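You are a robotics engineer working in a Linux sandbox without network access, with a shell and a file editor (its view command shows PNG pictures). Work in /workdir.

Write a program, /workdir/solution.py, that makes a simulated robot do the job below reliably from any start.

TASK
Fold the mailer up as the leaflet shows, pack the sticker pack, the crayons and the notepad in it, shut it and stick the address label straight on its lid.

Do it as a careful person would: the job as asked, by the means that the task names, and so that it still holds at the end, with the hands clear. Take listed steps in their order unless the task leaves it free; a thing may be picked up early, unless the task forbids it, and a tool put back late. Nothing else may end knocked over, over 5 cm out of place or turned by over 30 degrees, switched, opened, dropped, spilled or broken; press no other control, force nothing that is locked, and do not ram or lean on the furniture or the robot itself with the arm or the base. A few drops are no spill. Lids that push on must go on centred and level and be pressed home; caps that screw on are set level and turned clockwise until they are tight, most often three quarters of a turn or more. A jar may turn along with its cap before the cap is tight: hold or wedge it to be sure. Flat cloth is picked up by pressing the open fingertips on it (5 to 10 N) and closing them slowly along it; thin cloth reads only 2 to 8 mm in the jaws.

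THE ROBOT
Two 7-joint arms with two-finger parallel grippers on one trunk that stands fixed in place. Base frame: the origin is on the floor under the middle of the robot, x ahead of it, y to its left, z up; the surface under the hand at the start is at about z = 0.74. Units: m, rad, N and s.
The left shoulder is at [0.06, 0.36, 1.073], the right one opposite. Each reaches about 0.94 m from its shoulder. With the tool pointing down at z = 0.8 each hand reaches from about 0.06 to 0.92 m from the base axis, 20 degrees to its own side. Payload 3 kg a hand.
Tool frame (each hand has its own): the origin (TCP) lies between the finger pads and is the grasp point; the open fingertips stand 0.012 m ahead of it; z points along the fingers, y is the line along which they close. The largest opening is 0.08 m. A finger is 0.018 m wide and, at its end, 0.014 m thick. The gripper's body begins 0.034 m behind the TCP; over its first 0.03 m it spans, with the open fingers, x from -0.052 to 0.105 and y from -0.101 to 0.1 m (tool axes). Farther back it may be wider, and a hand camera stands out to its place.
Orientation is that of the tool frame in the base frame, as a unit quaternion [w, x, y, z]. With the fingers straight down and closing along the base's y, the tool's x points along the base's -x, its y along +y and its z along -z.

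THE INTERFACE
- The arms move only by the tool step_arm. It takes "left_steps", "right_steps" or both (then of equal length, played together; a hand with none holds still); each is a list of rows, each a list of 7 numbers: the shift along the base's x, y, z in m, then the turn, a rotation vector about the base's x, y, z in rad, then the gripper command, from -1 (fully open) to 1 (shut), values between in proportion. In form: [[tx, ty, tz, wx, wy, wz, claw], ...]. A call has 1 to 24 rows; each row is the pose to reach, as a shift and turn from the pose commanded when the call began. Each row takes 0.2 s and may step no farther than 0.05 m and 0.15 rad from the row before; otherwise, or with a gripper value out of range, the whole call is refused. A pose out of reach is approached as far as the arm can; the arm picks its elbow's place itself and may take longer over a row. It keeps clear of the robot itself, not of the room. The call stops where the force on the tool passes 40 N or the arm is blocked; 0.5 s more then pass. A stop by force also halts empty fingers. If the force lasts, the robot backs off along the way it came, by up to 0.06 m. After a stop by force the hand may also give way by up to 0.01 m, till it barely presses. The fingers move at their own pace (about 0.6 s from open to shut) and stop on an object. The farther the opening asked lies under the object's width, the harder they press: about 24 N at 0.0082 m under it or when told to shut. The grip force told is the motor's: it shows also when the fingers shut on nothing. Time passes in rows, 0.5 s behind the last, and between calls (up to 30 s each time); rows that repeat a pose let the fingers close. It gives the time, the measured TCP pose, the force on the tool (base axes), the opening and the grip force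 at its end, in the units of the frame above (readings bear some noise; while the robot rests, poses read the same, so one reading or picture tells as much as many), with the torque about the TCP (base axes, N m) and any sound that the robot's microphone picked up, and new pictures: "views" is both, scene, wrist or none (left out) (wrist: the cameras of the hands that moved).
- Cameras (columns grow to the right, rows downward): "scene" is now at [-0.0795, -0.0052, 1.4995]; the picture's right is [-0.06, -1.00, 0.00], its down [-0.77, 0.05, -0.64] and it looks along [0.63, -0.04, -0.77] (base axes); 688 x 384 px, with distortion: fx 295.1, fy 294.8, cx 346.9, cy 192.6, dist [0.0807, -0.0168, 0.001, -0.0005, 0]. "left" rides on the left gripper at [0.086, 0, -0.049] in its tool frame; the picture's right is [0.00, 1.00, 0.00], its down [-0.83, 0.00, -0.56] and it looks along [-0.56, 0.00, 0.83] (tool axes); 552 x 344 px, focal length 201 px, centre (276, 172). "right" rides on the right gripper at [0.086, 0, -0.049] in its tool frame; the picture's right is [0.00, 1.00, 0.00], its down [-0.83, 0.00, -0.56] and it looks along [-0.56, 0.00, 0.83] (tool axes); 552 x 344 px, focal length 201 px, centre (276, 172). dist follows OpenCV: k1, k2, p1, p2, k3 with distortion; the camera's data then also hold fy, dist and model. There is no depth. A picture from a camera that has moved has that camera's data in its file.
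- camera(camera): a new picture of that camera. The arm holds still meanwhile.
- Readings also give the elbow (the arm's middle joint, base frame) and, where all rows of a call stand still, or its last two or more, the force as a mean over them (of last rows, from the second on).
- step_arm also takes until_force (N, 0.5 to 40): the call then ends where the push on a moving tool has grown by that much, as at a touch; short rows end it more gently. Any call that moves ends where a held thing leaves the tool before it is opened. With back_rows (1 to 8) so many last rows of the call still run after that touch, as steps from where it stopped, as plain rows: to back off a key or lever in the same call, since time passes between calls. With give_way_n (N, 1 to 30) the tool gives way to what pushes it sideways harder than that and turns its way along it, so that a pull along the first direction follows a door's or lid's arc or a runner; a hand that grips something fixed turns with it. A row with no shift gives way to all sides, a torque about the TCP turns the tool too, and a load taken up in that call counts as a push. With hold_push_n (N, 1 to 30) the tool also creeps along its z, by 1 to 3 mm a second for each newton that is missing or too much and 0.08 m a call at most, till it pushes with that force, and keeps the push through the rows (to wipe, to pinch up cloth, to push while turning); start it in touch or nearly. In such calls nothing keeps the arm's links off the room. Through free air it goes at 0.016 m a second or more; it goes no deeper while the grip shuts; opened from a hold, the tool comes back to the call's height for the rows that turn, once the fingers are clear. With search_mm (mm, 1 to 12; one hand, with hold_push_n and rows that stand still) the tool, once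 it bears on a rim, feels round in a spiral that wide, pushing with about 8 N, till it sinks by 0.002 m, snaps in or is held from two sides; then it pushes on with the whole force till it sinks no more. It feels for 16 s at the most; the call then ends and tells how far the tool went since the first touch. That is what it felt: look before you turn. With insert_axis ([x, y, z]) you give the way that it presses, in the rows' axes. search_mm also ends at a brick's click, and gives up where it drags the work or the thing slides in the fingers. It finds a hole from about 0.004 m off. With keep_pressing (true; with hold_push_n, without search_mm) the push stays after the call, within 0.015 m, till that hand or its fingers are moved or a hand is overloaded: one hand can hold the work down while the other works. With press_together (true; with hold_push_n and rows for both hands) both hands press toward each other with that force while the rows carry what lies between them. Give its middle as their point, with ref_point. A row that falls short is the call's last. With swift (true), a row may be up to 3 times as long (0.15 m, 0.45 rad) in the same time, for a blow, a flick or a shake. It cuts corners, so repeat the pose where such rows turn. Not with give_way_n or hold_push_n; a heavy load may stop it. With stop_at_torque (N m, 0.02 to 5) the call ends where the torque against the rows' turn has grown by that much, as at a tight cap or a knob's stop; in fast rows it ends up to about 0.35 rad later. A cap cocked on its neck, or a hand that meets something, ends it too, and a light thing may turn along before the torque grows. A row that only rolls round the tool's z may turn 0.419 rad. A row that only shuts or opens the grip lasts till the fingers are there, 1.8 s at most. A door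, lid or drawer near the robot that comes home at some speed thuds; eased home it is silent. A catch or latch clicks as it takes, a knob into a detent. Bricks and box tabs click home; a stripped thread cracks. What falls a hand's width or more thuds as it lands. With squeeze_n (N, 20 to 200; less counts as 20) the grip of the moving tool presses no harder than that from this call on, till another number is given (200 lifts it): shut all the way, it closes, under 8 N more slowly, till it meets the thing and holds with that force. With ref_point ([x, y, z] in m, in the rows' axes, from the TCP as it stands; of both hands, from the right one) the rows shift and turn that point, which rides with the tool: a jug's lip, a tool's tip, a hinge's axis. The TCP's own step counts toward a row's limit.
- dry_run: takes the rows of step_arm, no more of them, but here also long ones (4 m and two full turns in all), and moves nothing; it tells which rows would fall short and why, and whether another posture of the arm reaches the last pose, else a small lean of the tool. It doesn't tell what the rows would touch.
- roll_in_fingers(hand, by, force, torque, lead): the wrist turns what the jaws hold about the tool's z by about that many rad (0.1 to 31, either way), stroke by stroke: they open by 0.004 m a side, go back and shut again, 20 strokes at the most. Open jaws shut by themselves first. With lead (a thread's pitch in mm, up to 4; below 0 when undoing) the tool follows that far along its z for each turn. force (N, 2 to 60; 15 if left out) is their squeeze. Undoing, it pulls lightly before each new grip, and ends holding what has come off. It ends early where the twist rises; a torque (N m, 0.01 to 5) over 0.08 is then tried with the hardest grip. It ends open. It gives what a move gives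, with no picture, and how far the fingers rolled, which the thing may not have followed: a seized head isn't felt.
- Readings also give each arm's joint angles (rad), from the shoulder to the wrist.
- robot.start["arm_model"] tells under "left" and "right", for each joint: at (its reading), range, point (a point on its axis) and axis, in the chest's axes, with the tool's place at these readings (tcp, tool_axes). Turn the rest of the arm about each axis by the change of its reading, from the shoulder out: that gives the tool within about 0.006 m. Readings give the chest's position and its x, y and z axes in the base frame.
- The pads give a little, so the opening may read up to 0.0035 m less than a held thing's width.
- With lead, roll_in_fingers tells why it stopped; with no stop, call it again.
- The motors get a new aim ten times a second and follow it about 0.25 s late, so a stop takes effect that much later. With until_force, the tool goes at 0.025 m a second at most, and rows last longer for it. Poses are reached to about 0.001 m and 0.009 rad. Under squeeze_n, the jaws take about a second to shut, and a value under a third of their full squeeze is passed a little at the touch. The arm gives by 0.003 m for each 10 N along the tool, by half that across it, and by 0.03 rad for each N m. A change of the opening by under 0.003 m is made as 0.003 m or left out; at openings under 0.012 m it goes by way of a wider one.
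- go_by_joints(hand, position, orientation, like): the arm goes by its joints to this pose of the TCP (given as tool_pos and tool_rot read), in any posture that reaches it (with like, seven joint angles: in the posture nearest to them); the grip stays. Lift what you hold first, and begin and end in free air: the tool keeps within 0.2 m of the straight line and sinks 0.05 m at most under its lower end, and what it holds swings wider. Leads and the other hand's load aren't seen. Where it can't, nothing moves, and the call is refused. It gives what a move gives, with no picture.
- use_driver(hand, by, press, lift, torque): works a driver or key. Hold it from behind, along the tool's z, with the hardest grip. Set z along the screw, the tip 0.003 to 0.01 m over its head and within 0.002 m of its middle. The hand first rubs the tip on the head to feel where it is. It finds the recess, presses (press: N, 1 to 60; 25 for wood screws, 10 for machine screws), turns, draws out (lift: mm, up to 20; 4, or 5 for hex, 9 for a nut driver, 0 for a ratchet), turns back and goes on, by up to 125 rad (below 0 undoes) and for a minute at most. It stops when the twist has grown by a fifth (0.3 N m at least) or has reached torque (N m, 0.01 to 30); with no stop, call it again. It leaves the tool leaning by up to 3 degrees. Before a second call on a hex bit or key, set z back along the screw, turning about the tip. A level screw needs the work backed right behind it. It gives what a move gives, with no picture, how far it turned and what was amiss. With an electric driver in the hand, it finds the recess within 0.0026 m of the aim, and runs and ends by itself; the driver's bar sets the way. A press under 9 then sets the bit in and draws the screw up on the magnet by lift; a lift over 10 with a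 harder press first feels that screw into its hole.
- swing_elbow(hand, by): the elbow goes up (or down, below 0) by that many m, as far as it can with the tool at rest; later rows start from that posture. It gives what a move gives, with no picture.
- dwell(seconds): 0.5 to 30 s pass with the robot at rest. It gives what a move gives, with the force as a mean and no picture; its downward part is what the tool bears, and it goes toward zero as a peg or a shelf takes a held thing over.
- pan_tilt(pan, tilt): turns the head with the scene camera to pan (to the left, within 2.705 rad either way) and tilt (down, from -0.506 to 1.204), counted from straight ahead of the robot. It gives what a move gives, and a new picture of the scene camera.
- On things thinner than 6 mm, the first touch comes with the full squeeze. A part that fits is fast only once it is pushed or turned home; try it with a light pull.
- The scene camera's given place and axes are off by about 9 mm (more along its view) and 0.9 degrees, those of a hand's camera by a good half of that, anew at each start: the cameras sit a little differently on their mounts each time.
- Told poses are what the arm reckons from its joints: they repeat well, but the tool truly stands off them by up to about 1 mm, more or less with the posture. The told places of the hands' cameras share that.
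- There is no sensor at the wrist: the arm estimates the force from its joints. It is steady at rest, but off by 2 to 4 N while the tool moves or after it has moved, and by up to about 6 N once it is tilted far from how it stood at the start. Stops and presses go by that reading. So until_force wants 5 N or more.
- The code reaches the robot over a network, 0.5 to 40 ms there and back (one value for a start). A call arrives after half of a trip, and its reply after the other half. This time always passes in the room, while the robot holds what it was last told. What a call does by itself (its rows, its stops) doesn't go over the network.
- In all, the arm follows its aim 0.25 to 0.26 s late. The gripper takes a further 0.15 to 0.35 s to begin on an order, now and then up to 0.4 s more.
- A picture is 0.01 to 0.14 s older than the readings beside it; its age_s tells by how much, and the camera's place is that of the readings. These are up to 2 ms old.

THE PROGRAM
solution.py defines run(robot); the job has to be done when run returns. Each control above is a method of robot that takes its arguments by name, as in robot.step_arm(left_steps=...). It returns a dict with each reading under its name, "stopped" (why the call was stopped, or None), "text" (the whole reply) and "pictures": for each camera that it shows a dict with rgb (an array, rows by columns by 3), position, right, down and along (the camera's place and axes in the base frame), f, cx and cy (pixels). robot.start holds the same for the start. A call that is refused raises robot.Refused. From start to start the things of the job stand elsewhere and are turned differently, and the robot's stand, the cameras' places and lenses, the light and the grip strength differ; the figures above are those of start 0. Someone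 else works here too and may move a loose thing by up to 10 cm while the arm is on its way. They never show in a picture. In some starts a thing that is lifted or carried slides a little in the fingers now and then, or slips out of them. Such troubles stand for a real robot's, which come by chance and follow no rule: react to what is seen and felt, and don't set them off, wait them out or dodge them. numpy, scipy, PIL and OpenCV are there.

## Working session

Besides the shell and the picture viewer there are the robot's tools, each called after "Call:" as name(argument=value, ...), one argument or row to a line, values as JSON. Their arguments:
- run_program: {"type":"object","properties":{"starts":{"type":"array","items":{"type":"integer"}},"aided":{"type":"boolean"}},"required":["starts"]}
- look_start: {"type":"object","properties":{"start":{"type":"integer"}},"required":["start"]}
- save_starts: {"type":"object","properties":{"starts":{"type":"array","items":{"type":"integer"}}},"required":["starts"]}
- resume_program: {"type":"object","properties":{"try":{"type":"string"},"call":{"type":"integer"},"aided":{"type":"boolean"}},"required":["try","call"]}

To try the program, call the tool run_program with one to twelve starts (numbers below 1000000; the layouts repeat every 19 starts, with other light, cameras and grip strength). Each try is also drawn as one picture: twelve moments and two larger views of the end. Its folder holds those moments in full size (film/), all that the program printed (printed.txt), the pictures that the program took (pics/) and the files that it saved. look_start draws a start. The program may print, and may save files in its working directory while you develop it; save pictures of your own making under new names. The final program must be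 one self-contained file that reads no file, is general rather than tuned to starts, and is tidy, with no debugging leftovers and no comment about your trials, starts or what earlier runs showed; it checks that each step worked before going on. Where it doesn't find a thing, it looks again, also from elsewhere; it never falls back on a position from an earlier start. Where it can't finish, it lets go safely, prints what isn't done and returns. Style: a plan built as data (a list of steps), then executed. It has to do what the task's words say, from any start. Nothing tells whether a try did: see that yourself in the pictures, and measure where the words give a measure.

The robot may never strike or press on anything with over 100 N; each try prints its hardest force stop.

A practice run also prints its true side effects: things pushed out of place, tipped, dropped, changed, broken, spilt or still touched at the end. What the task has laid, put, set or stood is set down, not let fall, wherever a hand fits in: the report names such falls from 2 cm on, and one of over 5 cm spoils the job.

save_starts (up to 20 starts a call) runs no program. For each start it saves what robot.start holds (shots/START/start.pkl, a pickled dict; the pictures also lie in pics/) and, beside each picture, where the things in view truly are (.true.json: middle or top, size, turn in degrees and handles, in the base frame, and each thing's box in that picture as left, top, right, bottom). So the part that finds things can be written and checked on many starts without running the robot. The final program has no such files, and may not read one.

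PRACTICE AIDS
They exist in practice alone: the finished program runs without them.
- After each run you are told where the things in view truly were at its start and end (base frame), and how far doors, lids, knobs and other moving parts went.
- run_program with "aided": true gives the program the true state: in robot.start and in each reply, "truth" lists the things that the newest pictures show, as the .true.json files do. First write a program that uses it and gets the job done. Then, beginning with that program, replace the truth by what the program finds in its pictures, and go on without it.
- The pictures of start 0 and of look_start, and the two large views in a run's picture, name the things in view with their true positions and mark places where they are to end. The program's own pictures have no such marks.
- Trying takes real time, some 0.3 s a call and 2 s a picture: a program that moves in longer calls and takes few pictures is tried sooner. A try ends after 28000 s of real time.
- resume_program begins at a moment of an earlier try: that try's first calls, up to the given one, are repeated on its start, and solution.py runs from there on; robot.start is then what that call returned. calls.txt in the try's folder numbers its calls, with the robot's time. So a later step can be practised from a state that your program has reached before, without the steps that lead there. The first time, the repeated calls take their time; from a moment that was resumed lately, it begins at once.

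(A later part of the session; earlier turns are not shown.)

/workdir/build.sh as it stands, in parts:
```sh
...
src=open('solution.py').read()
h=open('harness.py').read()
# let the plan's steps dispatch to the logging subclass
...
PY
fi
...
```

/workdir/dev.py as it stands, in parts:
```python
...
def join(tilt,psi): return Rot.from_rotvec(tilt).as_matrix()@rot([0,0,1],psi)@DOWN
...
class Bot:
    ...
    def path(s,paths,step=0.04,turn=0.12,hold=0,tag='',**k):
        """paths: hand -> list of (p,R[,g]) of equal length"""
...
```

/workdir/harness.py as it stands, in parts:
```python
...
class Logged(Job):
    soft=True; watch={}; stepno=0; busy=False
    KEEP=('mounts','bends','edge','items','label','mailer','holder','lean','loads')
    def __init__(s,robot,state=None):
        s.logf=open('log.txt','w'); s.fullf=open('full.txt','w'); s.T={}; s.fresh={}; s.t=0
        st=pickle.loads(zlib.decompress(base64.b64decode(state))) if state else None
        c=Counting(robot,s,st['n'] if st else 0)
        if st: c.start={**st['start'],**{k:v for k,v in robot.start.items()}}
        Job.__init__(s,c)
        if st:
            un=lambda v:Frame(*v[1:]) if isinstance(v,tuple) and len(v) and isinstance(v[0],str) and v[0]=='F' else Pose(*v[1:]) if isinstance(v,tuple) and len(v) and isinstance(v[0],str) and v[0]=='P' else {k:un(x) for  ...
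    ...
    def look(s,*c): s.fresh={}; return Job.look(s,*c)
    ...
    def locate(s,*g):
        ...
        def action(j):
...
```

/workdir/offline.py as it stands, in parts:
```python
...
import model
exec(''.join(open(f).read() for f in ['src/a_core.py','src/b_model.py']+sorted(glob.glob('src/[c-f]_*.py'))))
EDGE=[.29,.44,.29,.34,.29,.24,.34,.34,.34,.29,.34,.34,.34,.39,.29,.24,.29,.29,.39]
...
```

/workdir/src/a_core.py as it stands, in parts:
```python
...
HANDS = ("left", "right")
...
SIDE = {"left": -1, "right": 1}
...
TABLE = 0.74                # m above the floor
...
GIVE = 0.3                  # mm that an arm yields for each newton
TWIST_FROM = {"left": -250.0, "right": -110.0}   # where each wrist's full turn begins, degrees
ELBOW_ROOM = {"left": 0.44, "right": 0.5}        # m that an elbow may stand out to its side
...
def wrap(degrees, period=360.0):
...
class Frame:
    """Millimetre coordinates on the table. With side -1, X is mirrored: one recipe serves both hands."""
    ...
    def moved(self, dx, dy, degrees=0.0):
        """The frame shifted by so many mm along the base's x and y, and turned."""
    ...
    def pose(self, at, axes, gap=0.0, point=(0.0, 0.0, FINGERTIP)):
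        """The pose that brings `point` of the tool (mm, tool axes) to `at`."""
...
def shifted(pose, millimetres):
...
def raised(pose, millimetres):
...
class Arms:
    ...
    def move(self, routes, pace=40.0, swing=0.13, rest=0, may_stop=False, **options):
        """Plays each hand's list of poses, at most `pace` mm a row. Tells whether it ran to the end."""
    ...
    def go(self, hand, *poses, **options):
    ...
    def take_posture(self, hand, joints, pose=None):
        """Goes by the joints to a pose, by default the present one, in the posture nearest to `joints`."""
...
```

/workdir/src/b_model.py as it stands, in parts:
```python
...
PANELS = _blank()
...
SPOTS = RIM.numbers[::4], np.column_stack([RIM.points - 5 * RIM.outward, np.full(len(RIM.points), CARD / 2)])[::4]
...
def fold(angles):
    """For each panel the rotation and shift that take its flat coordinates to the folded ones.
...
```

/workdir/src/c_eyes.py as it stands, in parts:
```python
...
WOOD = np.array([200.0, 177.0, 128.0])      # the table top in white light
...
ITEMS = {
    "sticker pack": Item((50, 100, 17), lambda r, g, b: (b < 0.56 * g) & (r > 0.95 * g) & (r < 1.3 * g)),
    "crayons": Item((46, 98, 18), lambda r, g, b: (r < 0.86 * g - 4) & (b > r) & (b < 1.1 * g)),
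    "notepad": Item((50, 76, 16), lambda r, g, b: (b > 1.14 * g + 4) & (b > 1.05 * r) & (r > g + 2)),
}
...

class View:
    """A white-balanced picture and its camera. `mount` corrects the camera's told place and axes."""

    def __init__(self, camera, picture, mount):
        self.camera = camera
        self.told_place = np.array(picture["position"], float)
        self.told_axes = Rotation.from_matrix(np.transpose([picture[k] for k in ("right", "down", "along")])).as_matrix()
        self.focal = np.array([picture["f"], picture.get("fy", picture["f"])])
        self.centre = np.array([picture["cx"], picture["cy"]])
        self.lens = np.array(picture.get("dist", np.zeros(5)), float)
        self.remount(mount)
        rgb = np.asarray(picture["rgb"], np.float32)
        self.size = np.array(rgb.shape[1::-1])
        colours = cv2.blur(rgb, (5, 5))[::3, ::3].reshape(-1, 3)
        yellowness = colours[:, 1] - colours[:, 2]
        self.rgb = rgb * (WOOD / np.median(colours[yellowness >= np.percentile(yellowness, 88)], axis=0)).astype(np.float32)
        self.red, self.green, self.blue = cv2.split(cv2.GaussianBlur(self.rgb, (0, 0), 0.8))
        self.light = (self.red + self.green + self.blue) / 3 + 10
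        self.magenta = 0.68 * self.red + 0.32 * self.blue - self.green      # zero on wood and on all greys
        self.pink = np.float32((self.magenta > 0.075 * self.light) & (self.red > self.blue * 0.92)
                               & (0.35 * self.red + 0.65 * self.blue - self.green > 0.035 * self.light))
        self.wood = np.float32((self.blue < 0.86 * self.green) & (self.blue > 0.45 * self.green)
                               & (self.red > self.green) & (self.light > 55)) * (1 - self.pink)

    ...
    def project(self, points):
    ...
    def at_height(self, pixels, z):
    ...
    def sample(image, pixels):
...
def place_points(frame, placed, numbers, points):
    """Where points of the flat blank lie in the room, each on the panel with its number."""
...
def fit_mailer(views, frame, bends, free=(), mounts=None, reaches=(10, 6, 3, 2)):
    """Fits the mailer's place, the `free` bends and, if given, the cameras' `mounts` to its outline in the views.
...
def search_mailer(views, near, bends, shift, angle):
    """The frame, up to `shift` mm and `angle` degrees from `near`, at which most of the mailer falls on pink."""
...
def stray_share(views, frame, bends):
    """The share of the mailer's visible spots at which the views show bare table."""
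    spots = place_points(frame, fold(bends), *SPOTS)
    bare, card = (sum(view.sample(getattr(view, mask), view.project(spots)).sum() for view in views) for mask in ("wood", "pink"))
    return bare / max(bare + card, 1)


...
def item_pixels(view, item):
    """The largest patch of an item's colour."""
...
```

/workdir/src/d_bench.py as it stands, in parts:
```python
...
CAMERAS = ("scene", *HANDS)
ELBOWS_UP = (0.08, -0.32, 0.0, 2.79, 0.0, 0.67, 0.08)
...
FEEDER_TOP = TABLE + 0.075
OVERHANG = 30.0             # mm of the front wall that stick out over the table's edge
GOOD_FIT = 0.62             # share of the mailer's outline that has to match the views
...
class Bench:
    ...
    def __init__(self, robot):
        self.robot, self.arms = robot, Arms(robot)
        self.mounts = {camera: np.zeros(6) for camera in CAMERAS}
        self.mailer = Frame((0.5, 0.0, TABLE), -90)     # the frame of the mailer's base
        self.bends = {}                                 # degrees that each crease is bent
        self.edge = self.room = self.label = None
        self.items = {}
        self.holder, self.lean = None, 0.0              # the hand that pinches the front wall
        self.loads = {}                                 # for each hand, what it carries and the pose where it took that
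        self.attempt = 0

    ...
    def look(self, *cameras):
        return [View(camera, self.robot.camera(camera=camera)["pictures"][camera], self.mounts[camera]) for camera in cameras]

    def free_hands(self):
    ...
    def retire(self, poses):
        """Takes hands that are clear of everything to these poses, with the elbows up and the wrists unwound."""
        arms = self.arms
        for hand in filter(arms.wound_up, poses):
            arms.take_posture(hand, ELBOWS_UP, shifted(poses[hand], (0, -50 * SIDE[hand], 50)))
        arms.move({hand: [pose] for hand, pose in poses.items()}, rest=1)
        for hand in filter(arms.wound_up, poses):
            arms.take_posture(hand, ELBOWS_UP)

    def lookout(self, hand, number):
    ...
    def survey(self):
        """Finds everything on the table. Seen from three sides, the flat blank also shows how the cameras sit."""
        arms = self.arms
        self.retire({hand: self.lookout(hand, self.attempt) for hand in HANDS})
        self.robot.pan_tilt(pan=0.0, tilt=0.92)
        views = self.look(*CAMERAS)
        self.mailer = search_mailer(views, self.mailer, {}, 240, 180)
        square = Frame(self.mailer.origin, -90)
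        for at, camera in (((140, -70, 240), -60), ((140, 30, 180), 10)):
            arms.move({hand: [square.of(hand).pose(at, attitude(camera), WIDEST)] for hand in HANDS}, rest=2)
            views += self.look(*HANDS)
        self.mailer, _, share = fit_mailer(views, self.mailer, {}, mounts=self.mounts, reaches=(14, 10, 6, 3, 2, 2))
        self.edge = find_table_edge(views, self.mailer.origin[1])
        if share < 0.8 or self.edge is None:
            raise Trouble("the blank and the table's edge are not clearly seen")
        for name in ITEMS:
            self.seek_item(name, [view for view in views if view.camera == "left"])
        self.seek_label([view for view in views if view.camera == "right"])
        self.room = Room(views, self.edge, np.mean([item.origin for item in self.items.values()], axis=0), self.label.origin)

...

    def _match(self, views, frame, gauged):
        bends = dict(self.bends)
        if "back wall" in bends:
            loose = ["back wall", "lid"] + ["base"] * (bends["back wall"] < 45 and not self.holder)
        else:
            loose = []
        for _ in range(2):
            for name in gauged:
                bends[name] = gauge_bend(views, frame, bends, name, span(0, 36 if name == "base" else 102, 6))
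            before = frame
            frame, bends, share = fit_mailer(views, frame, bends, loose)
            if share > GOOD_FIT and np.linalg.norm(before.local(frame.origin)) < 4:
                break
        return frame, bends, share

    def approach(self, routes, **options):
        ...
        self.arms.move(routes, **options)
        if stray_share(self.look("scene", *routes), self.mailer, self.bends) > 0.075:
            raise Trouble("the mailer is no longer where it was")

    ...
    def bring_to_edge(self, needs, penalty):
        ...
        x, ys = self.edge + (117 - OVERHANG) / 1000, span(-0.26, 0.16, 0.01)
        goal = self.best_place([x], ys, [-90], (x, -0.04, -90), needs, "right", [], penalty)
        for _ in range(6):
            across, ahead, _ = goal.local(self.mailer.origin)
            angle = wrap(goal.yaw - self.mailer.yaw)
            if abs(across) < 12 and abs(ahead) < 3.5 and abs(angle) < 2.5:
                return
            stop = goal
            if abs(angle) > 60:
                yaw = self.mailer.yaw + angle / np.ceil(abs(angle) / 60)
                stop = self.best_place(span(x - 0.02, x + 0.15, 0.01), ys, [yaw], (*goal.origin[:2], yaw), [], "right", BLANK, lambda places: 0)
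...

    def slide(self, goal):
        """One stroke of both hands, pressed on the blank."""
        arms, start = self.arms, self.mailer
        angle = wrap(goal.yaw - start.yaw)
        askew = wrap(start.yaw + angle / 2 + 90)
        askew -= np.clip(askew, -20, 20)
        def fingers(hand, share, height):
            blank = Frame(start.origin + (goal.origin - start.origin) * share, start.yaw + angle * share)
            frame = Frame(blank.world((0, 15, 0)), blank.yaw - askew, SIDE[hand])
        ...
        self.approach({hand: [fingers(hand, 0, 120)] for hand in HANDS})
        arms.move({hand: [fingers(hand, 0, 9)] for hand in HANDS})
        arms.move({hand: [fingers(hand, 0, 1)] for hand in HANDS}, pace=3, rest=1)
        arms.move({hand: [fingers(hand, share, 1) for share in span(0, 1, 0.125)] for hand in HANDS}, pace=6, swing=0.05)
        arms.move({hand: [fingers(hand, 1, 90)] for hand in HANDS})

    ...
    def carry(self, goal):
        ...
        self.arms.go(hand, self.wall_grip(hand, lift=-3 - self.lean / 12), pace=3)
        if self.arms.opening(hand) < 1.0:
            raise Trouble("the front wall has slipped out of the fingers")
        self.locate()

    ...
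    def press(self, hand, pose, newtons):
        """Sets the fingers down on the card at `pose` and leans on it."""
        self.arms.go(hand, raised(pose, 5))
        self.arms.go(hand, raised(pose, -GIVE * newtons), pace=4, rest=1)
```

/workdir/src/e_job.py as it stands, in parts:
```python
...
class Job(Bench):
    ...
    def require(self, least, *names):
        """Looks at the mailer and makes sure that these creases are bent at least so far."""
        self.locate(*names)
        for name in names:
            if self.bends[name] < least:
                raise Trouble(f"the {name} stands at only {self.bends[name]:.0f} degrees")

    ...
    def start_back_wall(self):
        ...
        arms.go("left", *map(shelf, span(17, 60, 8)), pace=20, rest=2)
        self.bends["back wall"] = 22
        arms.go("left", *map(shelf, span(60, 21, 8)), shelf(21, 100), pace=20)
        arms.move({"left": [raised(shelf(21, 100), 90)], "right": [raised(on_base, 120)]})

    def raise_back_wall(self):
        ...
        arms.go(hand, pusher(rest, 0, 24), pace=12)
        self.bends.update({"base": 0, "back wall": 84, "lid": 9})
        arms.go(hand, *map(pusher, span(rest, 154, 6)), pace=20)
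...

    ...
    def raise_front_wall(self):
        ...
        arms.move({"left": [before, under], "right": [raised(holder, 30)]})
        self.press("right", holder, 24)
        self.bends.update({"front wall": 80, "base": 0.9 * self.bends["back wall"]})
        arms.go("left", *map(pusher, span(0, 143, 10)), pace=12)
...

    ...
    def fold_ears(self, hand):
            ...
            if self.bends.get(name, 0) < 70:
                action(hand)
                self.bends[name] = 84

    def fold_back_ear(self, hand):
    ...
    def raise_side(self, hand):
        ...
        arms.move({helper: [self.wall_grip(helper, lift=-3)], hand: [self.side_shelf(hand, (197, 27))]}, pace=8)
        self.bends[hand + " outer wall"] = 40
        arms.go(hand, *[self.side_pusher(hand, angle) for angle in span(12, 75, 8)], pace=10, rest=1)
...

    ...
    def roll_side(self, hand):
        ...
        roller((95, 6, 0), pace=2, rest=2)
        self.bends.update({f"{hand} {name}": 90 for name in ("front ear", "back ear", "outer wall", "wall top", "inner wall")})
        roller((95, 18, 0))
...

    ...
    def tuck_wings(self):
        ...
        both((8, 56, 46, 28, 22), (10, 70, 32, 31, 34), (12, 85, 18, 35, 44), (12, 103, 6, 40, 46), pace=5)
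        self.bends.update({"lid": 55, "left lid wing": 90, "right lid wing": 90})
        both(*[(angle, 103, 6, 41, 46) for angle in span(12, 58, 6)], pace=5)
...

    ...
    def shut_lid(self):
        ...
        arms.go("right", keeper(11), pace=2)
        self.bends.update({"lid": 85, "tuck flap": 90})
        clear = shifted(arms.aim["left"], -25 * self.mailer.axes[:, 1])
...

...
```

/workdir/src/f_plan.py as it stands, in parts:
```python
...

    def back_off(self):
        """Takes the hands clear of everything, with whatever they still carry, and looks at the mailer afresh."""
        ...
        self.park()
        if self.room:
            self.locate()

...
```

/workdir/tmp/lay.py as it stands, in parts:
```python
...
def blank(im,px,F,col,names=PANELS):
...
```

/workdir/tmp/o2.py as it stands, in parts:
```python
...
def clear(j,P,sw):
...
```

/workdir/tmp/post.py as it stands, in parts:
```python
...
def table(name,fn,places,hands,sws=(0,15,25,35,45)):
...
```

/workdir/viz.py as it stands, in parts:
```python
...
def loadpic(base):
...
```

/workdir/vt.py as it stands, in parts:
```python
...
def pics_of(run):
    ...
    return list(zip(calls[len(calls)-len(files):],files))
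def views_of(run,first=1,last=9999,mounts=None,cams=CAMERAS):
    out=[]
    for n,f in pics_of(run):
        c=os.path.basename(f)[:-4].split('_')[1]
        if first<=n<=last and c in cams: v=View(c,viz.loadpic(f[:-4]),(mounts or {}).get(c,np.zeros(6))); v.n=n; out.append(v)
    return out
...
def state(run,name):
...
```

View /workdir/tmp/a.png

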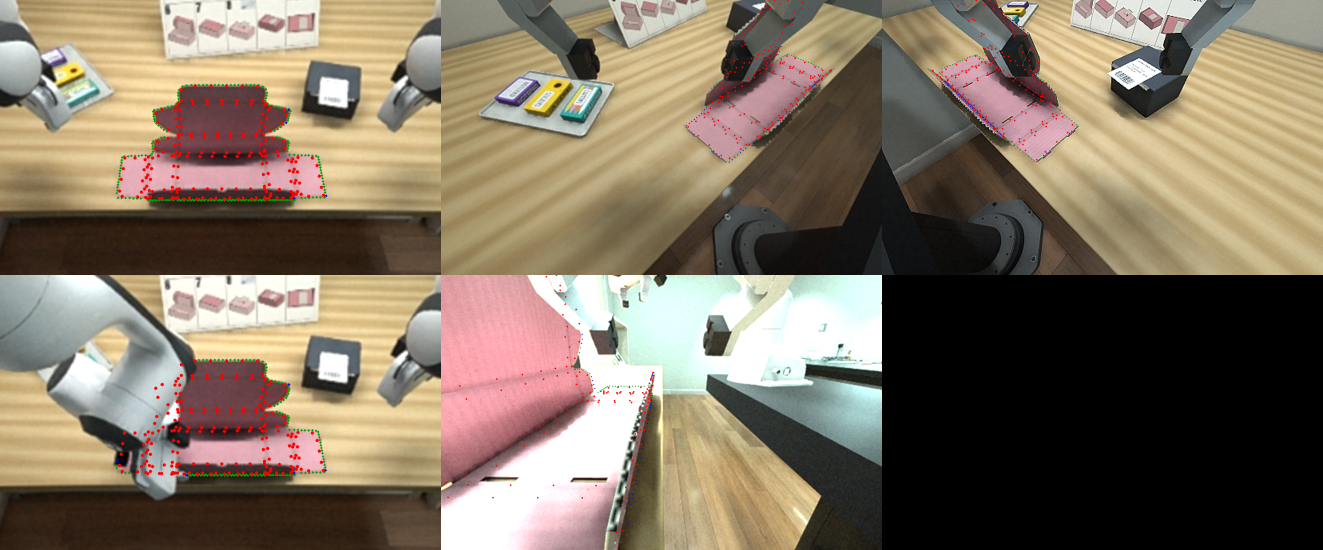

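```bash
cd /workdir && cat > tmp/s.py <<'EOF'
exec(open('vt.py').read())
for r in ('052_start3','052_start7','050_start0'):
  for cam in CAMERAS:
    o=[]
    for n,f in pics_of(r):
        if cam in f:
            rgb=np.float32(viz.loadpic(f[:-4])['rgb']); c=cv2.blur(rgb,(5,5))[::3,::3].reshape(-1,3); y=c[:,1]-c[:,2]
            m=np.median(c[y>=np.percentile(y,88)],axis=0); o.append(f'{n}:{m[1]:.0f}/{100*m[0]/m[1]:.0f}/{100*m[2]/m[1]:.0f}')
    print(r,cam,' '.join(o[:26]))
EOF
python3 tmp/s.py; python3 - <<'EOF'
import cv2,glob,numpy as np
exec(open('/workdir/vt.py').read())
P=dict(pics_of('052_start3')); cv2.imwrite('tmp/a.png',np.hstack([cv2.imread(P[n]) for n in (222,229)]))
EOF
```

```text
052_start3 scene 3:142/114/74 4:142/114/74 20:139/114/74 34:140/114/74 42:134/115/74 55:141/114/74 63:135/114/74 76:141/114/74 82:135/114/73 94:140/114/74 100:134/114/73 112:140/114/74 118:134/114/73 130:141/114/74 143:140/114/74 149:133/114/74 167:139/114/74 177:126/116/74 193:140/114/74 199:139/114/74 221:140/114/74 228:135/114/74 241:140/114/74
052_start3 left 5:174/117/71 9:175/118/71 15:204/117/73 21:162/117/72 35:158/117/70 43:156/117/72 56:172/117/71 64:177/117/72 77:174/117/71 83:179/117/72 95:165/117/71 101:180/117/73 113:167/117/71 119:192/117/73 131:175/117/71 144:184/117/71 151:182/117/73 168:171/118/71 178:65/130/72 194:163/117/71 222:179/118/71 229:66/128/73 242:167/118/71
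052_start3 right 6:158/104/77 10:161/104/77 16:172/105/77 22:143/105/77 36:152/104/76 44:182/104/78 57:141/104/75 65:151/103/78 78:140/104/76 84:160/104/78 96:151/104/76 102:151/105/77 114:147/104/76 120:168/104/78 132:144/104/76 145:151/104/76 150:154/104/77 169:160/104/76 179:156/104/78 195:148/104/76 200:167/104/79 223:149/104/76 243:142/104/76
052_start7 scene 2:214/118/71 3:214/118/71 17:210/119/70 30:213/118/71 36:206/120/70 48:216/117/71 53:205/120/70 65:216/117/71 71:193/122/70 92:216/117/71 98:194/122/69 116:214/118/71 126:196/120/73 145:214/118/71 151:217/116/71 158:218/116/71 165:206/120/70 177:215/118/71 183:203/121/70 196:216/117/71 206:196/120/73
052_start7 left 4:206/115/71 8:213/113/71 14:223/113/74 18:202/110/75 31:204/114/72 37:223/111/75 49:218/114/72 54:222/111/74 66:199/114/72 73:231/110/73 93:225/112/72 100:218/113/73 117:197/114/72 127:79/131/73 146:214/114/72 152:226/112/72 159:188/115/72 166:233/109/74 178:208/114/72 184:217/115/73 197:207/114/71 207:169/115/73
052_start7 right 5:191/116/72 9:188/115/73 15:195/114/73 19:182/116/72 32:210/115/72 38:197/114/73 50:199/115/72 55:209/113/73 67:195/115/72 72:195/115/72 94:194/115/72 99:204/115/72 118:208/115/72 128:215/113/74 147:187/115/72 153:203/115/73 160:206/115/73 167:154/117/72 179:185/115/72 185:170/117/73 198:201/115/72 208:179/114/74
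050_start0 scene 311:209/112/73
050_start0 left 312:212/108/75 319:108/120/20 323:190/109/73 332:212/107/75 336:217/106/75 345:181/110/74
050_start0 right 310:207/110/74
```

View /workdir/tmp/a.png

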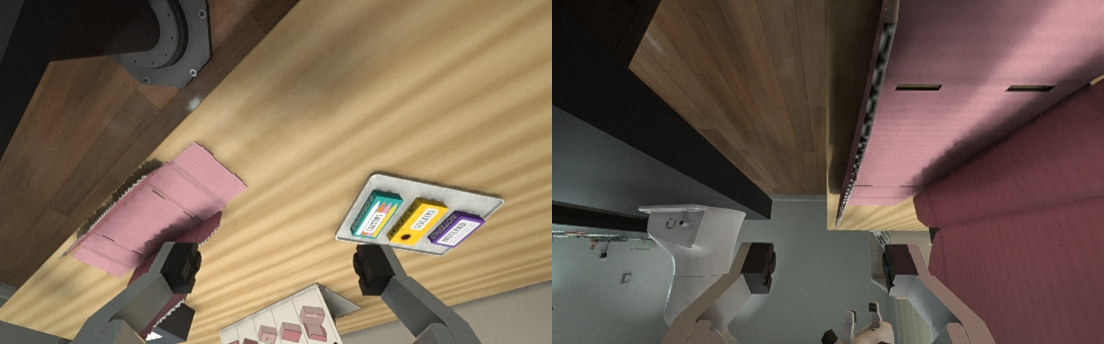

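```bash
cd /workdir && for s in 5 3; do grep 'slide:83[567]\|  #' runs/052_start$s/full.txt | cut -c1-120 | head -22; done
```

```text
22 t=20 slide:835 l -129,15,5 F -3,-0,11 o0.0 | r 63,15,5 F -0,-5,11 o0.0  
23 t=26 slide:836 l -203,-26,5 F 6,2,9 o0.0 | r -21,-83,5 F 2,3,12 o0.0  
24 t=26 slide:836 l -205,-28,5 F 8,2,8 o0.0 | r -24,-88,5 F 2,3,14 o0.0  
25 t=28 slide:837 l -208,-29,90 F -1,1,-1 o0.0 | r -25,-89,90 F -0,-1,0 o0.0  
  #33 t=37 at 0.355,-0.123,9 [0.16, 0.98]  || M[0,-0,2 y0.4 t0] bw~1
42 t=46 slide:835 l -130,15,5 F 1,-1,11 o0.0 | r 63,15,5 F 1,-3,13 o0.0  
43 t=48 slide:836 l -141,11,5 F 6,1,9 o0.0 | r 48,-17,5 F 1,4,12 o0.0  
44 t=50 slide:837 l -143,9,90 F 1,1,-0 o0.0 | r 47,-19,90 F -0,-1,1 o0.0  
  #52 t=58 at 0.339,-0.114,4 [0.98]  || M[1,-1,1 y0.1 t0] bw~-1
61 t=68 slide:835 l -130,14,5 F 1,-2,10 o0.0 | r 62,15,5 F 0,-2,13 o0.0  
62 t=70 slide:836 l -132,15,5 F 4,1,9 o0.0 | r 58,3,5 F 2,4,12 o0.0  
63 t=71 slide:837 l -135,14,90 F 1,0,-1 o0.0 | r 58,1,90 F 0,-1,-0 o0.0  
  #71 t=80 at 0.334,-0.112,2 [0.99]  || M[0,-1,2 y0.2 t0] bw~-1
79 t=87 slide:835 l -130,15,5 F -1,-0,13 o0.0 | r 62,15,5 F 1,-3,14 o0.0  
80 t=90 slide:836 l -131,14,5 F 1,1,12 o0.0 | r 61,11,5 F 2,5,12 o0.0  
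81 t=91 slide:837 l -132,14,90 F -1,1,-1 o0.0 | r 61,8,89 F -1,-1,-1 o0.0  
  #89 t=99 at 0.331,-0.111,1 [0.99]  || M[-0,-0,2 y-0.1 t0] bw~1
  #113 t=130 at 0.330,-0.111,1 [0.97] BW:20 L:2 B:1 || M[1,-1,2 y0.1 t0] bw~20
  #142 t=163 at 0.344,-0.119,-1 [0.73] BW:19 L:1 B:1 || M[0,-1,2 y0.5 t0] bw~19
24 t=22 slide:835 l -52,133,5 F -2,0,11 o0.0 | r 25,-42,4 F -4,-1,7 o0.0  
25 t=24 slide:836 l -18,153,5 F -6,-1,8 o0.0 | r -15,-38,4 F 3,-1,5 o0.0  
26 t=27 slide:836 l 17,152,5 F -8,1,13 o0.0 | r -59,-25,4 F 4,-2,7 o0.0  
27 t=28 slide:836 l 29,144,5 F -6,-1,12 o0.0 | r -75,-18,4 F 4,-3,6 o0.0  
28 t=30 slide:837 l 30,144,89 F -2,-2,0 o0.0 | r -77,-17,90 F 0,0,-1 o0.0  
  #36 t=39 at 0.466,-0.035,81 [0.19, 0.96]  || M[1,-2,2 y-0.3 t0]
46 t=48 slide:835 l -98,100,5 F -2,0,10 o0.0 | r 46,-26,4 F -3,-1,8 o0.0  
47 t=51 slide:836 l -72,130,5 F -4,-6,11 o0.0 | r 6,-44,4 F 3,1,4 o0.0  
48 t=52 slide:836 l -51,138,5 F -6,-6,10 o0.0 | r -21,-52,4 F 4,0,7 o0.0  
49 t=54 slide:837 l -50,138,90 F -1,-2,-2 o0.0 | r -23,-52,90 F -0,-1,-1 o0.0  
  #57 t=63 at 0.438,-0.033,50 [0.16, 0.98]  || M[3,-1,2 y0.2 t0] bw~-0
67 t=72 slide:835 l -130,26,5 F -2,-3,10 o0.0 | r 62,10,4 F -2,-3,7 o0.0  
68 t=75 slide:836 l -112,75,5 F -2,-7,11 o0.0 | r 56,-18,4 F 2,3,4 o0.0  
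69 t=78 slide:836 l -76,111,5 F -5,-4,12 o0.0 | r 38,-45,4 F 2,1,8 o0.0  
70 t=79 slide:837 l -74,111,90 F -0,-4,-0 o0.0 | r 37,-46,90 F -0,-1,0 o0.0  
  #78 t=88 at 0.436,-0.035,13 [0.22, 0.99]  || M[3,0,2 y0.5 t0] bw~1
86 t=95 slide:835 l -129,15,5 F 3,-3,9 o0.0 | r 62,15,4 F 1,-3,8 o0.0  
87 t=97 slide:836 l -130,36,5 F 2,-5,11 o0.0 | r 57,-5,4 F 2,4,7 o0.0  
88 t=98 slide:837 l -131,37,89 F 2,-0,-1 o0.0 | r 57,-8,89 F -0,-0,-1 o0.0  
  #96 t=105 at 0.433,-0.031,5 [0.99]  || M[2,1,2 y0.3 t0] bw~1
104 t=113 slide:835 l -130,15,5 F 1,-2,12 o0.0 | r 62,15,4 F -1,-2,8 o0.0  
105 t=115 slide:836 l -130,18,5 F -1,-7,12 o0.0 | r 61,6,4 F 1,4,7 o0.0  
```

```bash
cd /workdir && python3 - <<'EOF'
import re
def sub(f,a,b,n=1):
    s=open(f).read(); assert s.count(a)>=1,(f,a); assert n==0 or s.count(a)==n,(f,a,s.count(a)); open(f,'w').write(s.replace(a,b))
C,D,E,F='src/c_eyes.py','src/d_bench.py','src/e_job.py','src/f_plan.py'
sub(C,'''class View:
    """A white-balanced picture and its camera. `mount` corrects the camera's told place and axes."""

    def __init__(self, camera, picture, mount):''','''def white_balance(picture):
    """The gains that give the table its true colour in a picture that mostly shows the table."""
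    colours = cv2.blur(np.float32(picture["rgb"]), (5, 5))[::3, ::3].reshape(-1, 3)
    yellowness = colours[:, 1] - colours[:, 2]
    return WOOD / np.median(colours[yellowness >= np.percentile(yellowness, 88)], axis=0)


class View:
    """A white-balanced picture and its camera. `mount` corrects the camera's told place and axes."""

    def __init__(self, camera, picture, mount, gains):''')
sub(C,'''        rgb = np.asarray(picture["rgb"], np.float32)
        self.size = np.array(rgb.shape[1::-1])
        colours = cv2.blur(rgb, (5, 5))[::3, ::3].reshape(-1, 3)
        yellowness = colours[:, 1] - colours[:, 2]
        self.rgb = rgb * (WOOD / np.median(colours[yellowness >= np.percentile(yellowness, 88)], axis=0)).astype(np.float32)
''','''        self.rgb = np.float32(picture["rgb"] * gains)
        self.size = np.array(self.rgb.shape[1::-1])
''')
sub(C,'''    """The share of the mailer's visible spots at which the views show bare table."""
    spots = place_points(frame, fold(bends), *SPOTS)
    bare, card = (sum(view.sample(getattr(view, mask), view.project(spots)).sum() for view in views) for mask in ("wood", "pink"))
    return bare / max(bare + card, 1)
''','''    """The share of the mailer's visible spots that fall well out on the bare table."""
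    spots = place_points(frame, fold(bends), *SPOTS)
    bare = card = 0
    for view in views:
        pixels = view.project(spots)
        pixel_size = 1000 * np.linalg.norm(spots - view.place, axis=1) / view.focal[0]
        bare += np.sum(view.sample(cv2.distanceTransform(np.uint8(view.wood), cv2.DIST_L2, 3) - 1, pixels) * pixel_size > 3)
        card += view.sample(view.pink, pixels).sum()
    return bare / max(bare + card, 40)
''')
sub(D,'''        self.mailer = Frame((0.5''','''        self.gains = {}
        self.mailer = Frame((0.5''')
sub(D,'''        self.edge = self.room''','''        self.unsure = set()                             # creases that were bent since the last check
        self.edge = self.room''')
sub(D,'''        return [View(camera, self.robot.camera(camera=camera)["pictures"][camera], self.mounts[camera]) for camera in cameras]
''','''        views = []
        for camera in cameras:
            picture = self.robot.camera(camera=camera)["pictures"][camera]
            if camera not in self.gains:
                self.gains[camera] = white_balance(picture)
            views.append(View(camera, picture, self.mounts[camera], self.gains[camera]))
        return views

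    def expect(self, bends):
        """Notes the bends that a move is about to leave in the card."""
        self.bends.update(bends)
        self.unsure.update(bends)
''')
sub(D,'''        for hand in filter(arms.wound_up, poses):
            arms.take_posture(hand, ELBOWS_UP, shifted(poses[hand], (0, -50 * SIDE[hand], 50)))
        arms.move({hand: [pose] for hand, pose in poses.items()}, rest=1)
        for hand in filter(arms.wound_up, poses):
            arms.take_posture(hand, ELBOWS_UP)
''','''        away = [hand for hand, pose in poses.items() if np.linalg.norm(arms.aim[hand].place - pose.place) > 0.06]
        for hand in list(filter(arms.wound_up, away)):
            arms.take_posture(hand, ELBOWS_UP, shifted(poses[hand], (0, -50 * SIDE[hand], 50)))
            away.remove(hand)
        arms.move({hand: [pose] for hand, pose in poses.items()}, rest=1)
        for hand in filter(arms.wound_up, away):
            arms.take_posture(hand, ELBOWS_UP)
''')
sub(D,'''        self.mailer = search_mailer(views, self.mailer, {}, 240, 180)
''','''        guesses = [search_mailer(views, Frame((0.5, 0.0, TABLE), yaw), {}, 240, 30) for yaw in range(0, 360, 60)]
        fits = [fit_mailer(views, guess, {}, mounts=self.mounts, reaches=(14, 10, 6, 3)) for guess in guesses]
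        self.mailer = max(fits, key=lambda fit: fit[2])[0]
''')
sub(D,'''["base"] * (bends["back wall"] < 45 and not self.holder)''','''["base"] * self.may_rock()''')
sub(D,'''    def _match(self, views, frame, gauged):
        bends = dict(self.bends)
''','''    def may_rock(self):
        """While the back wall is low, a raised front wall lets the mailer rest on its base or on its lid."""
        return bool("front wall" in self.bends and self.bends["back wall"] < 45)

    def _match(self, views, frame, gauged):
        bends = dict(self.bends)
        gauged = ["base"] * self.may_rock() + [name for name in PANELS if name in gauged and name != "base"]
''')
sub(D,'''self.look("scene", *routes), self.mailer, self.bends) > 0.075''','''self.look("scene", *self.free_hands()), self.mailer, self.bends) > 0.05''')
sub(D,'''        for _ in range(6):
            across''','''        for _ in range(9):
            across''')
sub(D,'''abs(across) < 12 and abs(ahead) < 3.5 and abs(angle) < 2.5''','''abs(across) < 14 and abs(ahead) < 4 and abs(angle) < 3''')
sub(D,'OVERHANG = 30.0 ','OVERHANG = 29.0 ')
sub(D,'''            if abs(angle) > 60:
                yaw = self.mailer.yaw + angle / np.ceil(abs(angle) / 60)''','''            if abs(angle) > 45:
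                yaw = self.mailer.yaw + angle / np.ceil(abs(angle) / 45)''')
sub(D,'''        """One stroke of both hands, pressed on the blank."""
        arms, start = self.arms, self.mailer
        angle = wrap(goal.yaw - start.yaw)
''','''        """One stroke of both hands, pressed on the blank. It is longer by what the arms give and the fingers slip."""
        arms, start = self.arms, self.mailer
        angle, shift = wrap(goal.yaw - start.yaw), goal.origin - start.origin
        angle = 1.35 * angle + np.clip(angle, -1, 1)
        shift *= 1.08 + 0.004 / max(np.linalg.norm(shift), 0.004)
''')
sub(D,'''start.origin + (goal.origin - start.origin) * share''','''start.origin + shift * share''')
sub(D,'''        arms.move({hand: [fingers(hand, 0, 9)] for hand in HANDS})
        arms.move({hand: [fingers(hand, 0, 1)] for hand in HANDS}, pace=3, rest=1)
''','''        arms.move({hand: [fingers(hand, 0, 9)] for hand in HANDS})
        arms.move({hand: [fingers(hand, 0, 1)] for hand in HANDS}, pace=TOUCH)
''')
sub(D,'''        self.arms.go(hand, raised(pose, 5))
        self.arms.go(hand, raised(pose, -GIVE * newtons), pace=4, rest=1)''','''        self.arms.go(hand, raised(pose, 5))
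        self.arms.go(hand, raised(pose, -GIVE * newtons), pace=TOUCH)''')
sub('src/a_core.py','''TWIST_FROM =''','''TOUCH = 1.7                 # mm a row at which fingers come down on something hard
TWIST_FROM =''')
sub(D,'''pace=3)
        if self.arms.opening''','''pace=2)
        if self.arms.opening''')
sub(E,'self.press("right", holder, 24)','self.press("right", holder, 16)')
sub(E,'''        self.locate(*names)
''','''        self.locate(*names)
        self.unsure.clear()
''')
sub(E,'''        self.bends["back wall"] = 22
''','''        self.expect({"back wall": 22})
''')
sub(E,'''self.bends.update({"base": 0, "back wall": 84, "lid": 9})''','''self.expect({"base": 0, "back wall": 84, "lid": 9})''')
sub(E,'''self.bends.update({"front wall": 80, "base": 0.9 * self.bends["back wall"]})''','''self.expect({"front wall": 80})''')
sub(E,'''                action(hand)
                self.bends[name] = 84
''','''                self.expect({name: 84})
                action(hand)
''')
sub(E,'''self.bends[hand + " outer wall"] = 40''','''self.expect({hand + " outer wall": 40})''')
sub(E,'''self.bends.update({f"{hand} {name}": 90 for name in ("front ear", "back ear", "outer wall", "wall top", "inner wall")})''','''self.bends.update({hand + " front ear": 90, hand + " back ear": 90})
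        self.expect({f"{hand} {name}": 90 for name in ("outer wall", "wall top", "inner wall")})''')
sub(E,'''self.bends.update({"lid": 55, "left lid wing": 90, "right lid wing": 90})''','''self.expect({"lid": 55, "left lid wing": 90, "right lid wing": 90})''')
sub(E,'''self.bends.update({"lid": 85, "tuck flap": 90})''','''self.expect({"lid": 85, "tuck flap": 90})''')
sub(F if 'def back_off' in open(F).read() else E,'''        if self.room:
            self.locate()''','''        if self.room:
            self.locate(*self.unsure)''')
sub('harness.py',"KEEP=('mounts',","KEEP=('gains','unsure','mounts',")
sub('vt.py',"v=View(c,viz.loadpic(f[:-4]),(mounts or {}).get(c,np.zeros(6)));","v=View(c,viz.loadpic(f[:-4]),(mounts or {}).get(c,np.zeros(6)),G[c]);")
sub('vt.py',"    out=[]\n    for n,f in pics_of(run):","    out=[]; G=gains or {c:white_balance(viz.loadpic(next(f for n,f in pics_of(run) if c in os.path.basename(f))[:-4])) for c in cams}\n    for n,f in pics_of(run):")
sub('vt.py',"cams=CAMERAS):","cams=CAMERAS,gains=None):")
EOF
cat > tmp/s.py <<'EOF'
exec(open('vt.py').read())
j=state('052_start3','04')
V=views_of('runs/052_start3',221,235,j['mounts'])
for d in ((0,0,0),(5,0,0),(0,8,0),(15,0,0),(-15,0,0),(0,15,0),(0,30,0),(0,0,8)): print(d,[(v.n,round(float(stray_share([v],j['mailer'].moved(*d),j['bends'])),3)) for v in V])
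for name in ITEMS:
  for v in views_of('050_start0',300,400,gains=None,cams=('left',)):
    p=item_pixels(v,ITEMS[name]); print(name,v.n,len(p),np.round(v.at_height(p.mean(0),.765),3) if len(p) else '',end=' | ')
  print()
EOF
python3 tmp/s.py; tail -5 runs/050_start0/log.txt | cut -c1-300; bash tmp/all.sh
```

```text
(0, 0, 0) [(221, 0.0), (222, 0.0), (223, 0.0), (228, 0.0), (229, 0.0)]
(5, 0, 0) [(221, 0.0), (222, 0.016), (223, 0.024), (228, 0.0), (229, 0.0)]
(0, 8, 0) [(221, 0.022), (222, 0.0), (223, 0.0), (228, 0.0), (229, 0.0)]
(15, 0, 0) [(221, 0.066), (222, 0.104), (223, 0.108), (228, 0.063), (229, 0.053)]
(-15, 0, 0) [(221, 0.08), (222, 0.266), (223, 0.127), (228, 0.084), (229, 0.147)]
(0, 15, 0) [(221, 0.06), (222, 0.061), (223, 0.008), (228, 0.017), (229, 0.0)]
(0, 30, 0) [(221, 0.103), (222, 0.092), (223, 0.061), (228, 0.025), (229, 0.0)]
(0, 0, 8) [(221, 0.081), (222, 0.118), (223, 0.173), (228, 0.052), (229, 0.09)]
sticker pack 312 787 [0.616 0.255 0.765] | sticker pack 319 21766 [0.535 0.062 0.765] | sticker pack 323 2017 [0.464 0.047 0.765] | sticker pack 332 3156 [0.453 0.061 0.765] | sticker pack 336 2330 [0.459 0.048 0.765] | sticker pack 345 269 [ 0.526 -0.051  0.765] | 
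crayons 312 664 [0.649 0.328 0.765] | crayons 319 1075 [0.632 0.318 0.765] | crayons 323 550 [0.62  0.323 0.765] | crayons 332 14731 [ 0.533 -0.02   0.765] | crayons 336 889 [ 0.504 -0.027  0.765] | crayons 345 789 [ 0.547 -0.05   0.765] | 
notepad 312 542 [0.593 0.169 0.765] | notepad 319 85 [0.587 0.202 0.765] | notepad 323 162 [0.58  0.192 0.765] | notepad 332 0  | notepad 336 0  | notepad 345 11266 [0.534 0.061 0.765] | 
  #332 over: [mailer [-4 -5  1] yaw 1 tilt 0] [crayons [40 -3 79] yaw 90 tilt 0] RLW=58 L=9 FW=89 BW=89 LWT=92 | l 40,-4,80 F -1,1,0 o45 e22 | r 318,-121,190 F 0,1,-0 o0 e36 emax 0.36
  #336 laid: [mailer [-4 -4  1] yaw 1 tilt 0] [crayons [41  3 12] yaw 90 tilt 0] RLW=56 FW=89 L=8 BW=89 LWT=92 LIW=87 | l 40,-45,109 F -1,-1,-1 o54 e23 | r 318,-121,190 F 0,1,-0 o0 e36 emax 0.23
l -125,169,95 F -1,-2,-1 o49 e29 | r 318,-121,190 F -1,1,-0 o0 e36
  #345 over: [mailer [-5 46  1] yaw -31 tilt 0] [notepad [-40  -5  77] yaw 90 tilt 1] FW=89 LWT=92 L=6 LIW=87 LOW=90 BW=88 RLW=56 LLW=-2 | l -40,-4,80 F 1,-0,-2 o49 e25 | r 318,-121,190 F 2,0,-0 o0 e36 emax 0.36
346 t=530 l -39,0,64 F -0,-1,0 o50 e23 | r 318,-121,190 F 1,-1,-1 o0 e36 stopped in row 6 (left hand): the force on the tool passed its limit a 
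== 0 edge 0.29 sim 601s real 17s 0.38,-0.07,0 | 0.46,-0.03,5 | 0.44,-0.03,10 | 0.46,-0.02,5 | 0.47,0.00,0 | 0.47,-0.10,-5 | 0.44,0.00,0

== 1 edge 0.44 sim 577s real 14s 0.53,-0.04,0 | 0.52,0.00,0 | 0.52,0.00,0 | 0.52,0.00,0 | 0.52,0.00,0 | 0.52,0.00,0

== 2 edge 0.29 sim 608s real 16s 0.38,-0.02,0 | 0.43,0.00,-15 | 0.49,-0.01,-15 | 0.45,0.01,20 | 0.47,0.01,-5 | 0.47,0.00,0 | 0.44,0.00,0
   5>fold_back_ear: arms -12 (bar/cap), room -3 (l slab/leaflet)
== 3 edge 0.34 sim 633s real 18s 0.43,-0.04,77 | 0.43,-0.02,38 | 0.43,-0.04,0 | 0.45,0.00,-5 | 0.47,0.00,0 | 0.47,0.00,0 | 0.47,0.00,0 | 0.47,0.00,0

== 4 edge 0.29 sim 626s real 17s 0.38,-0.06,-25 | 0.38,-0.06,0 | 0.47,0.00,0 | 0.46,-0.01,5 | 0.47,0.00,0 | 0.47,0.00,0 | 0.47,-0.06,0 | 0.44,0.00,0
   1>slide: arms -20 (bar/bar)
== 5 edge 0.24 sim 627s real 16s 0.33,-0.11,0 | 0.40,-0.07,20 | 0.39,-0.10,25 | 0.41,-0.08,20 | 0.48,-0.05,-10 | 0.47,-0.14,0 | 0.40,-0.06,20
   4>fold_front_ear: arms -5 (cap/bar)
   5>locate>J: mailer -5 (l finger/m tuck flap)
   5>fold_back_ear: arms -8 (bar/cap)
   5>fold_back_ear>J: mailer -7 (l finger/m left lid wing)
   12>locate>J: mailer -5 (l slab/m left lid wing)
   13: reach -64 (l j6)
== 6 edge 0.34 sim 597s real 15s 0.43,-0.09,0 | 0.47,0.00,0 | 0.47,0.00,0 | 0.47,0.00,0 | 0.47,0.00,0 | 0.47,-0.03,0
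   10>pick_item: room -15 (l slab/leaflet)
== 7 edge 0.34 sim 630s real 16s 0.43,-0.15,0 | 0.42,-0.05,20 | 0.42,-0.08,25 | 0.42,-0.06,20 | 0.47,0.00,0 | 0.46,-0.08,-5 | 0.47,0.00,0
   4>fold_back_ear: room 4 (r cam/feeder)
   5>fold_back_ear: arms -8 (bar/cap)
== 8 edge 0.34 sim 604s real 15s 0.43,-0.08,0 | 0.42,-0.07,15 | 0.50,-0.12,-5 | 0.46,-0.08,10 | 0.47,0.00,0 | 0.47,-0.04,0

== 9 edge 0.29 sim 610s real 16s 0.38,-0.07,0 | 0.44,0.00,0 | 0.47,-0.05,-5 | 0.47,-0.03,5 | 0.47,0.00,0 | 0.47,0.00,0 | 0.44,0.00,0
   5>fold_back_ear: room 0 (l cam/tray)
== 10 edge 0.34 sim 584s real 14s 0.43,-0.09,0 | 0.46,-0.09,5 | 0.47,-0.14,5 | 0.47,-0.10,10 | 0.47,0.00,0 | 0.47,-0.07,0

== 11 edge 0.34 sim 581s real 15s 0.43,-0.05,0 | 0.47,0.00,0 | 0.46,-0.02,0 | 0.47,0.00,0 | 0.47,0.00,0 | 0.47,-0.04,-5

== 12 edge 0.34 sim 602s real 15s 0.43,-0.09,0 | 0.45,-0.08,10 | 0.47,-0.13,5 | 0.45,-0.09,15 | 0.47,0.00,0 | 0.47,-0.04,0

== 13 edge 0.39 sim 596s real 14s 0.48,-0.07,0 | 0.47,-0.03,0 | 0.47,-0.10,5 | 0.47,-0.03,5 | 0.47,0.00,0 | 0.47,-0.06,-5

== 14 edge 0.29 sim 609s real 16s 0.38,-0.07,0 | 0.51,-0.03,-25 | 0.48,-0.05,-15 | 0.41,-0.06,10 | 0.47,0.00,0 | 0.47,-0.02,0 | 0.44,0.00,0

== 15 edge 0.24 sim 644s real 16s 0.33,-0.09,0 | 0.40,-0.06,20 | 0.40,-0.11,25 | 0.43,-0.07,20 | 0.46,0.00,0 | 0.47,-0.07,0 | 0.40,-0.06,20
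   5>locate>J: mailer -3 (l slab/m tuck flap)
   5>fold_back_ear: arms -5 (bar/cap)
   5>fold_back_ear>J: mailer -6 (l finger/m left lid wing)
   12>locate>J: mailer -4 (l slab/m left lid wing)
   13: reach -64 (l j6)
== 16 edge 0.29 sim 617s real 16s 0.38,-0.13,0 | 0.52,-0.10,-25 | 0.54,-0.08,0 | 0.41,-0.11,20 | 0.47,-0.01,0 | 0.47,-0.08,5 | 0.44,-0.01,0

== 17 edge 0.29 sim 616s real 15s 0.38,-0.07,0 | 0.47,-0.03,5 | 0.44,-0.02,10 | 0.46,0.00,5 | 0.47,0.00,0 | 0.47,-0.04,0 | 0.44,0.00,0

== 18 edge 0.39 sim 588s real 15s 0.48,-0.05,0 | 0.47,-0.04,0 | 0.47,-0.11,5 | 0.47,-0.06,5 | 0.47,0.00,0 | 0.47,-0.04,0
```

```bash
cd /workdir && cat > ed.py <<'EOF'
A,B,C,D,E,F=('src/'+n for n in('a_core.py','b_model.py','c_eyes.py','d_bench.py','e_job.py','f_plan.py'))
def sub(f,a,b,n=1):
    s=open(f).read(); assert s.count(a)>=1,(f,a); assert n==0 or s.count(a)==n,(f,a,s.count(a)); open(f,'w').write(s.replace(a,b))
EOF
python3 - <<'EOF'
exec(open('ed.py').read())
sub(D,'self.bends) > 0.05','self.bends) > 0.035')
sub(D,'''        askew -= np.clip(askew, -20, 20)
''','''        askew -= np.clip(askew, *np.clip(30 - abs(angle) / 2, 0, 20) * np.array([-1, 1]))
''')
sub(D,'pace=6, swing=0.05)','pace=6, swing=0.05, may_stop=True)')
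sub(D,'''        arms.move({hand: [fingers(hand, 1, 90)] for hand in HANDS})''','''        arms.move({hand: [raised(arms.aim[hand], 90)] for hand in HANDS})''')
EOF
python3 tmp/t.py 4 3; ./build.sh "watch={13:('scene',),14:('scene',),15:('scene',)}"
```

```text
== 4 edge 0.29 sim 625s real 15s 0.38,-0.06,-25 | 0.38,-0.06,0 | 0.47,0.00,0 | 0.46,-0.01,5 | 0.47,0.00,0 | 0.47,0.00,0 | 0.47,-0.06,0 | 0.44,0.00,0
   1>slide: arms -20 (bar/bar)
== 3 edge 0.34 sim 630s real 15s 0.43,-0.04,77 | 0.43,-0.02,38 | 0.43,-0.04,0 | 0.45,0.00,-5 | 0.47,0.00,0 | 0.47,0.00,0 | 0.47,0.00,0 | 0.47,0.00,0

1523 solution.py
```

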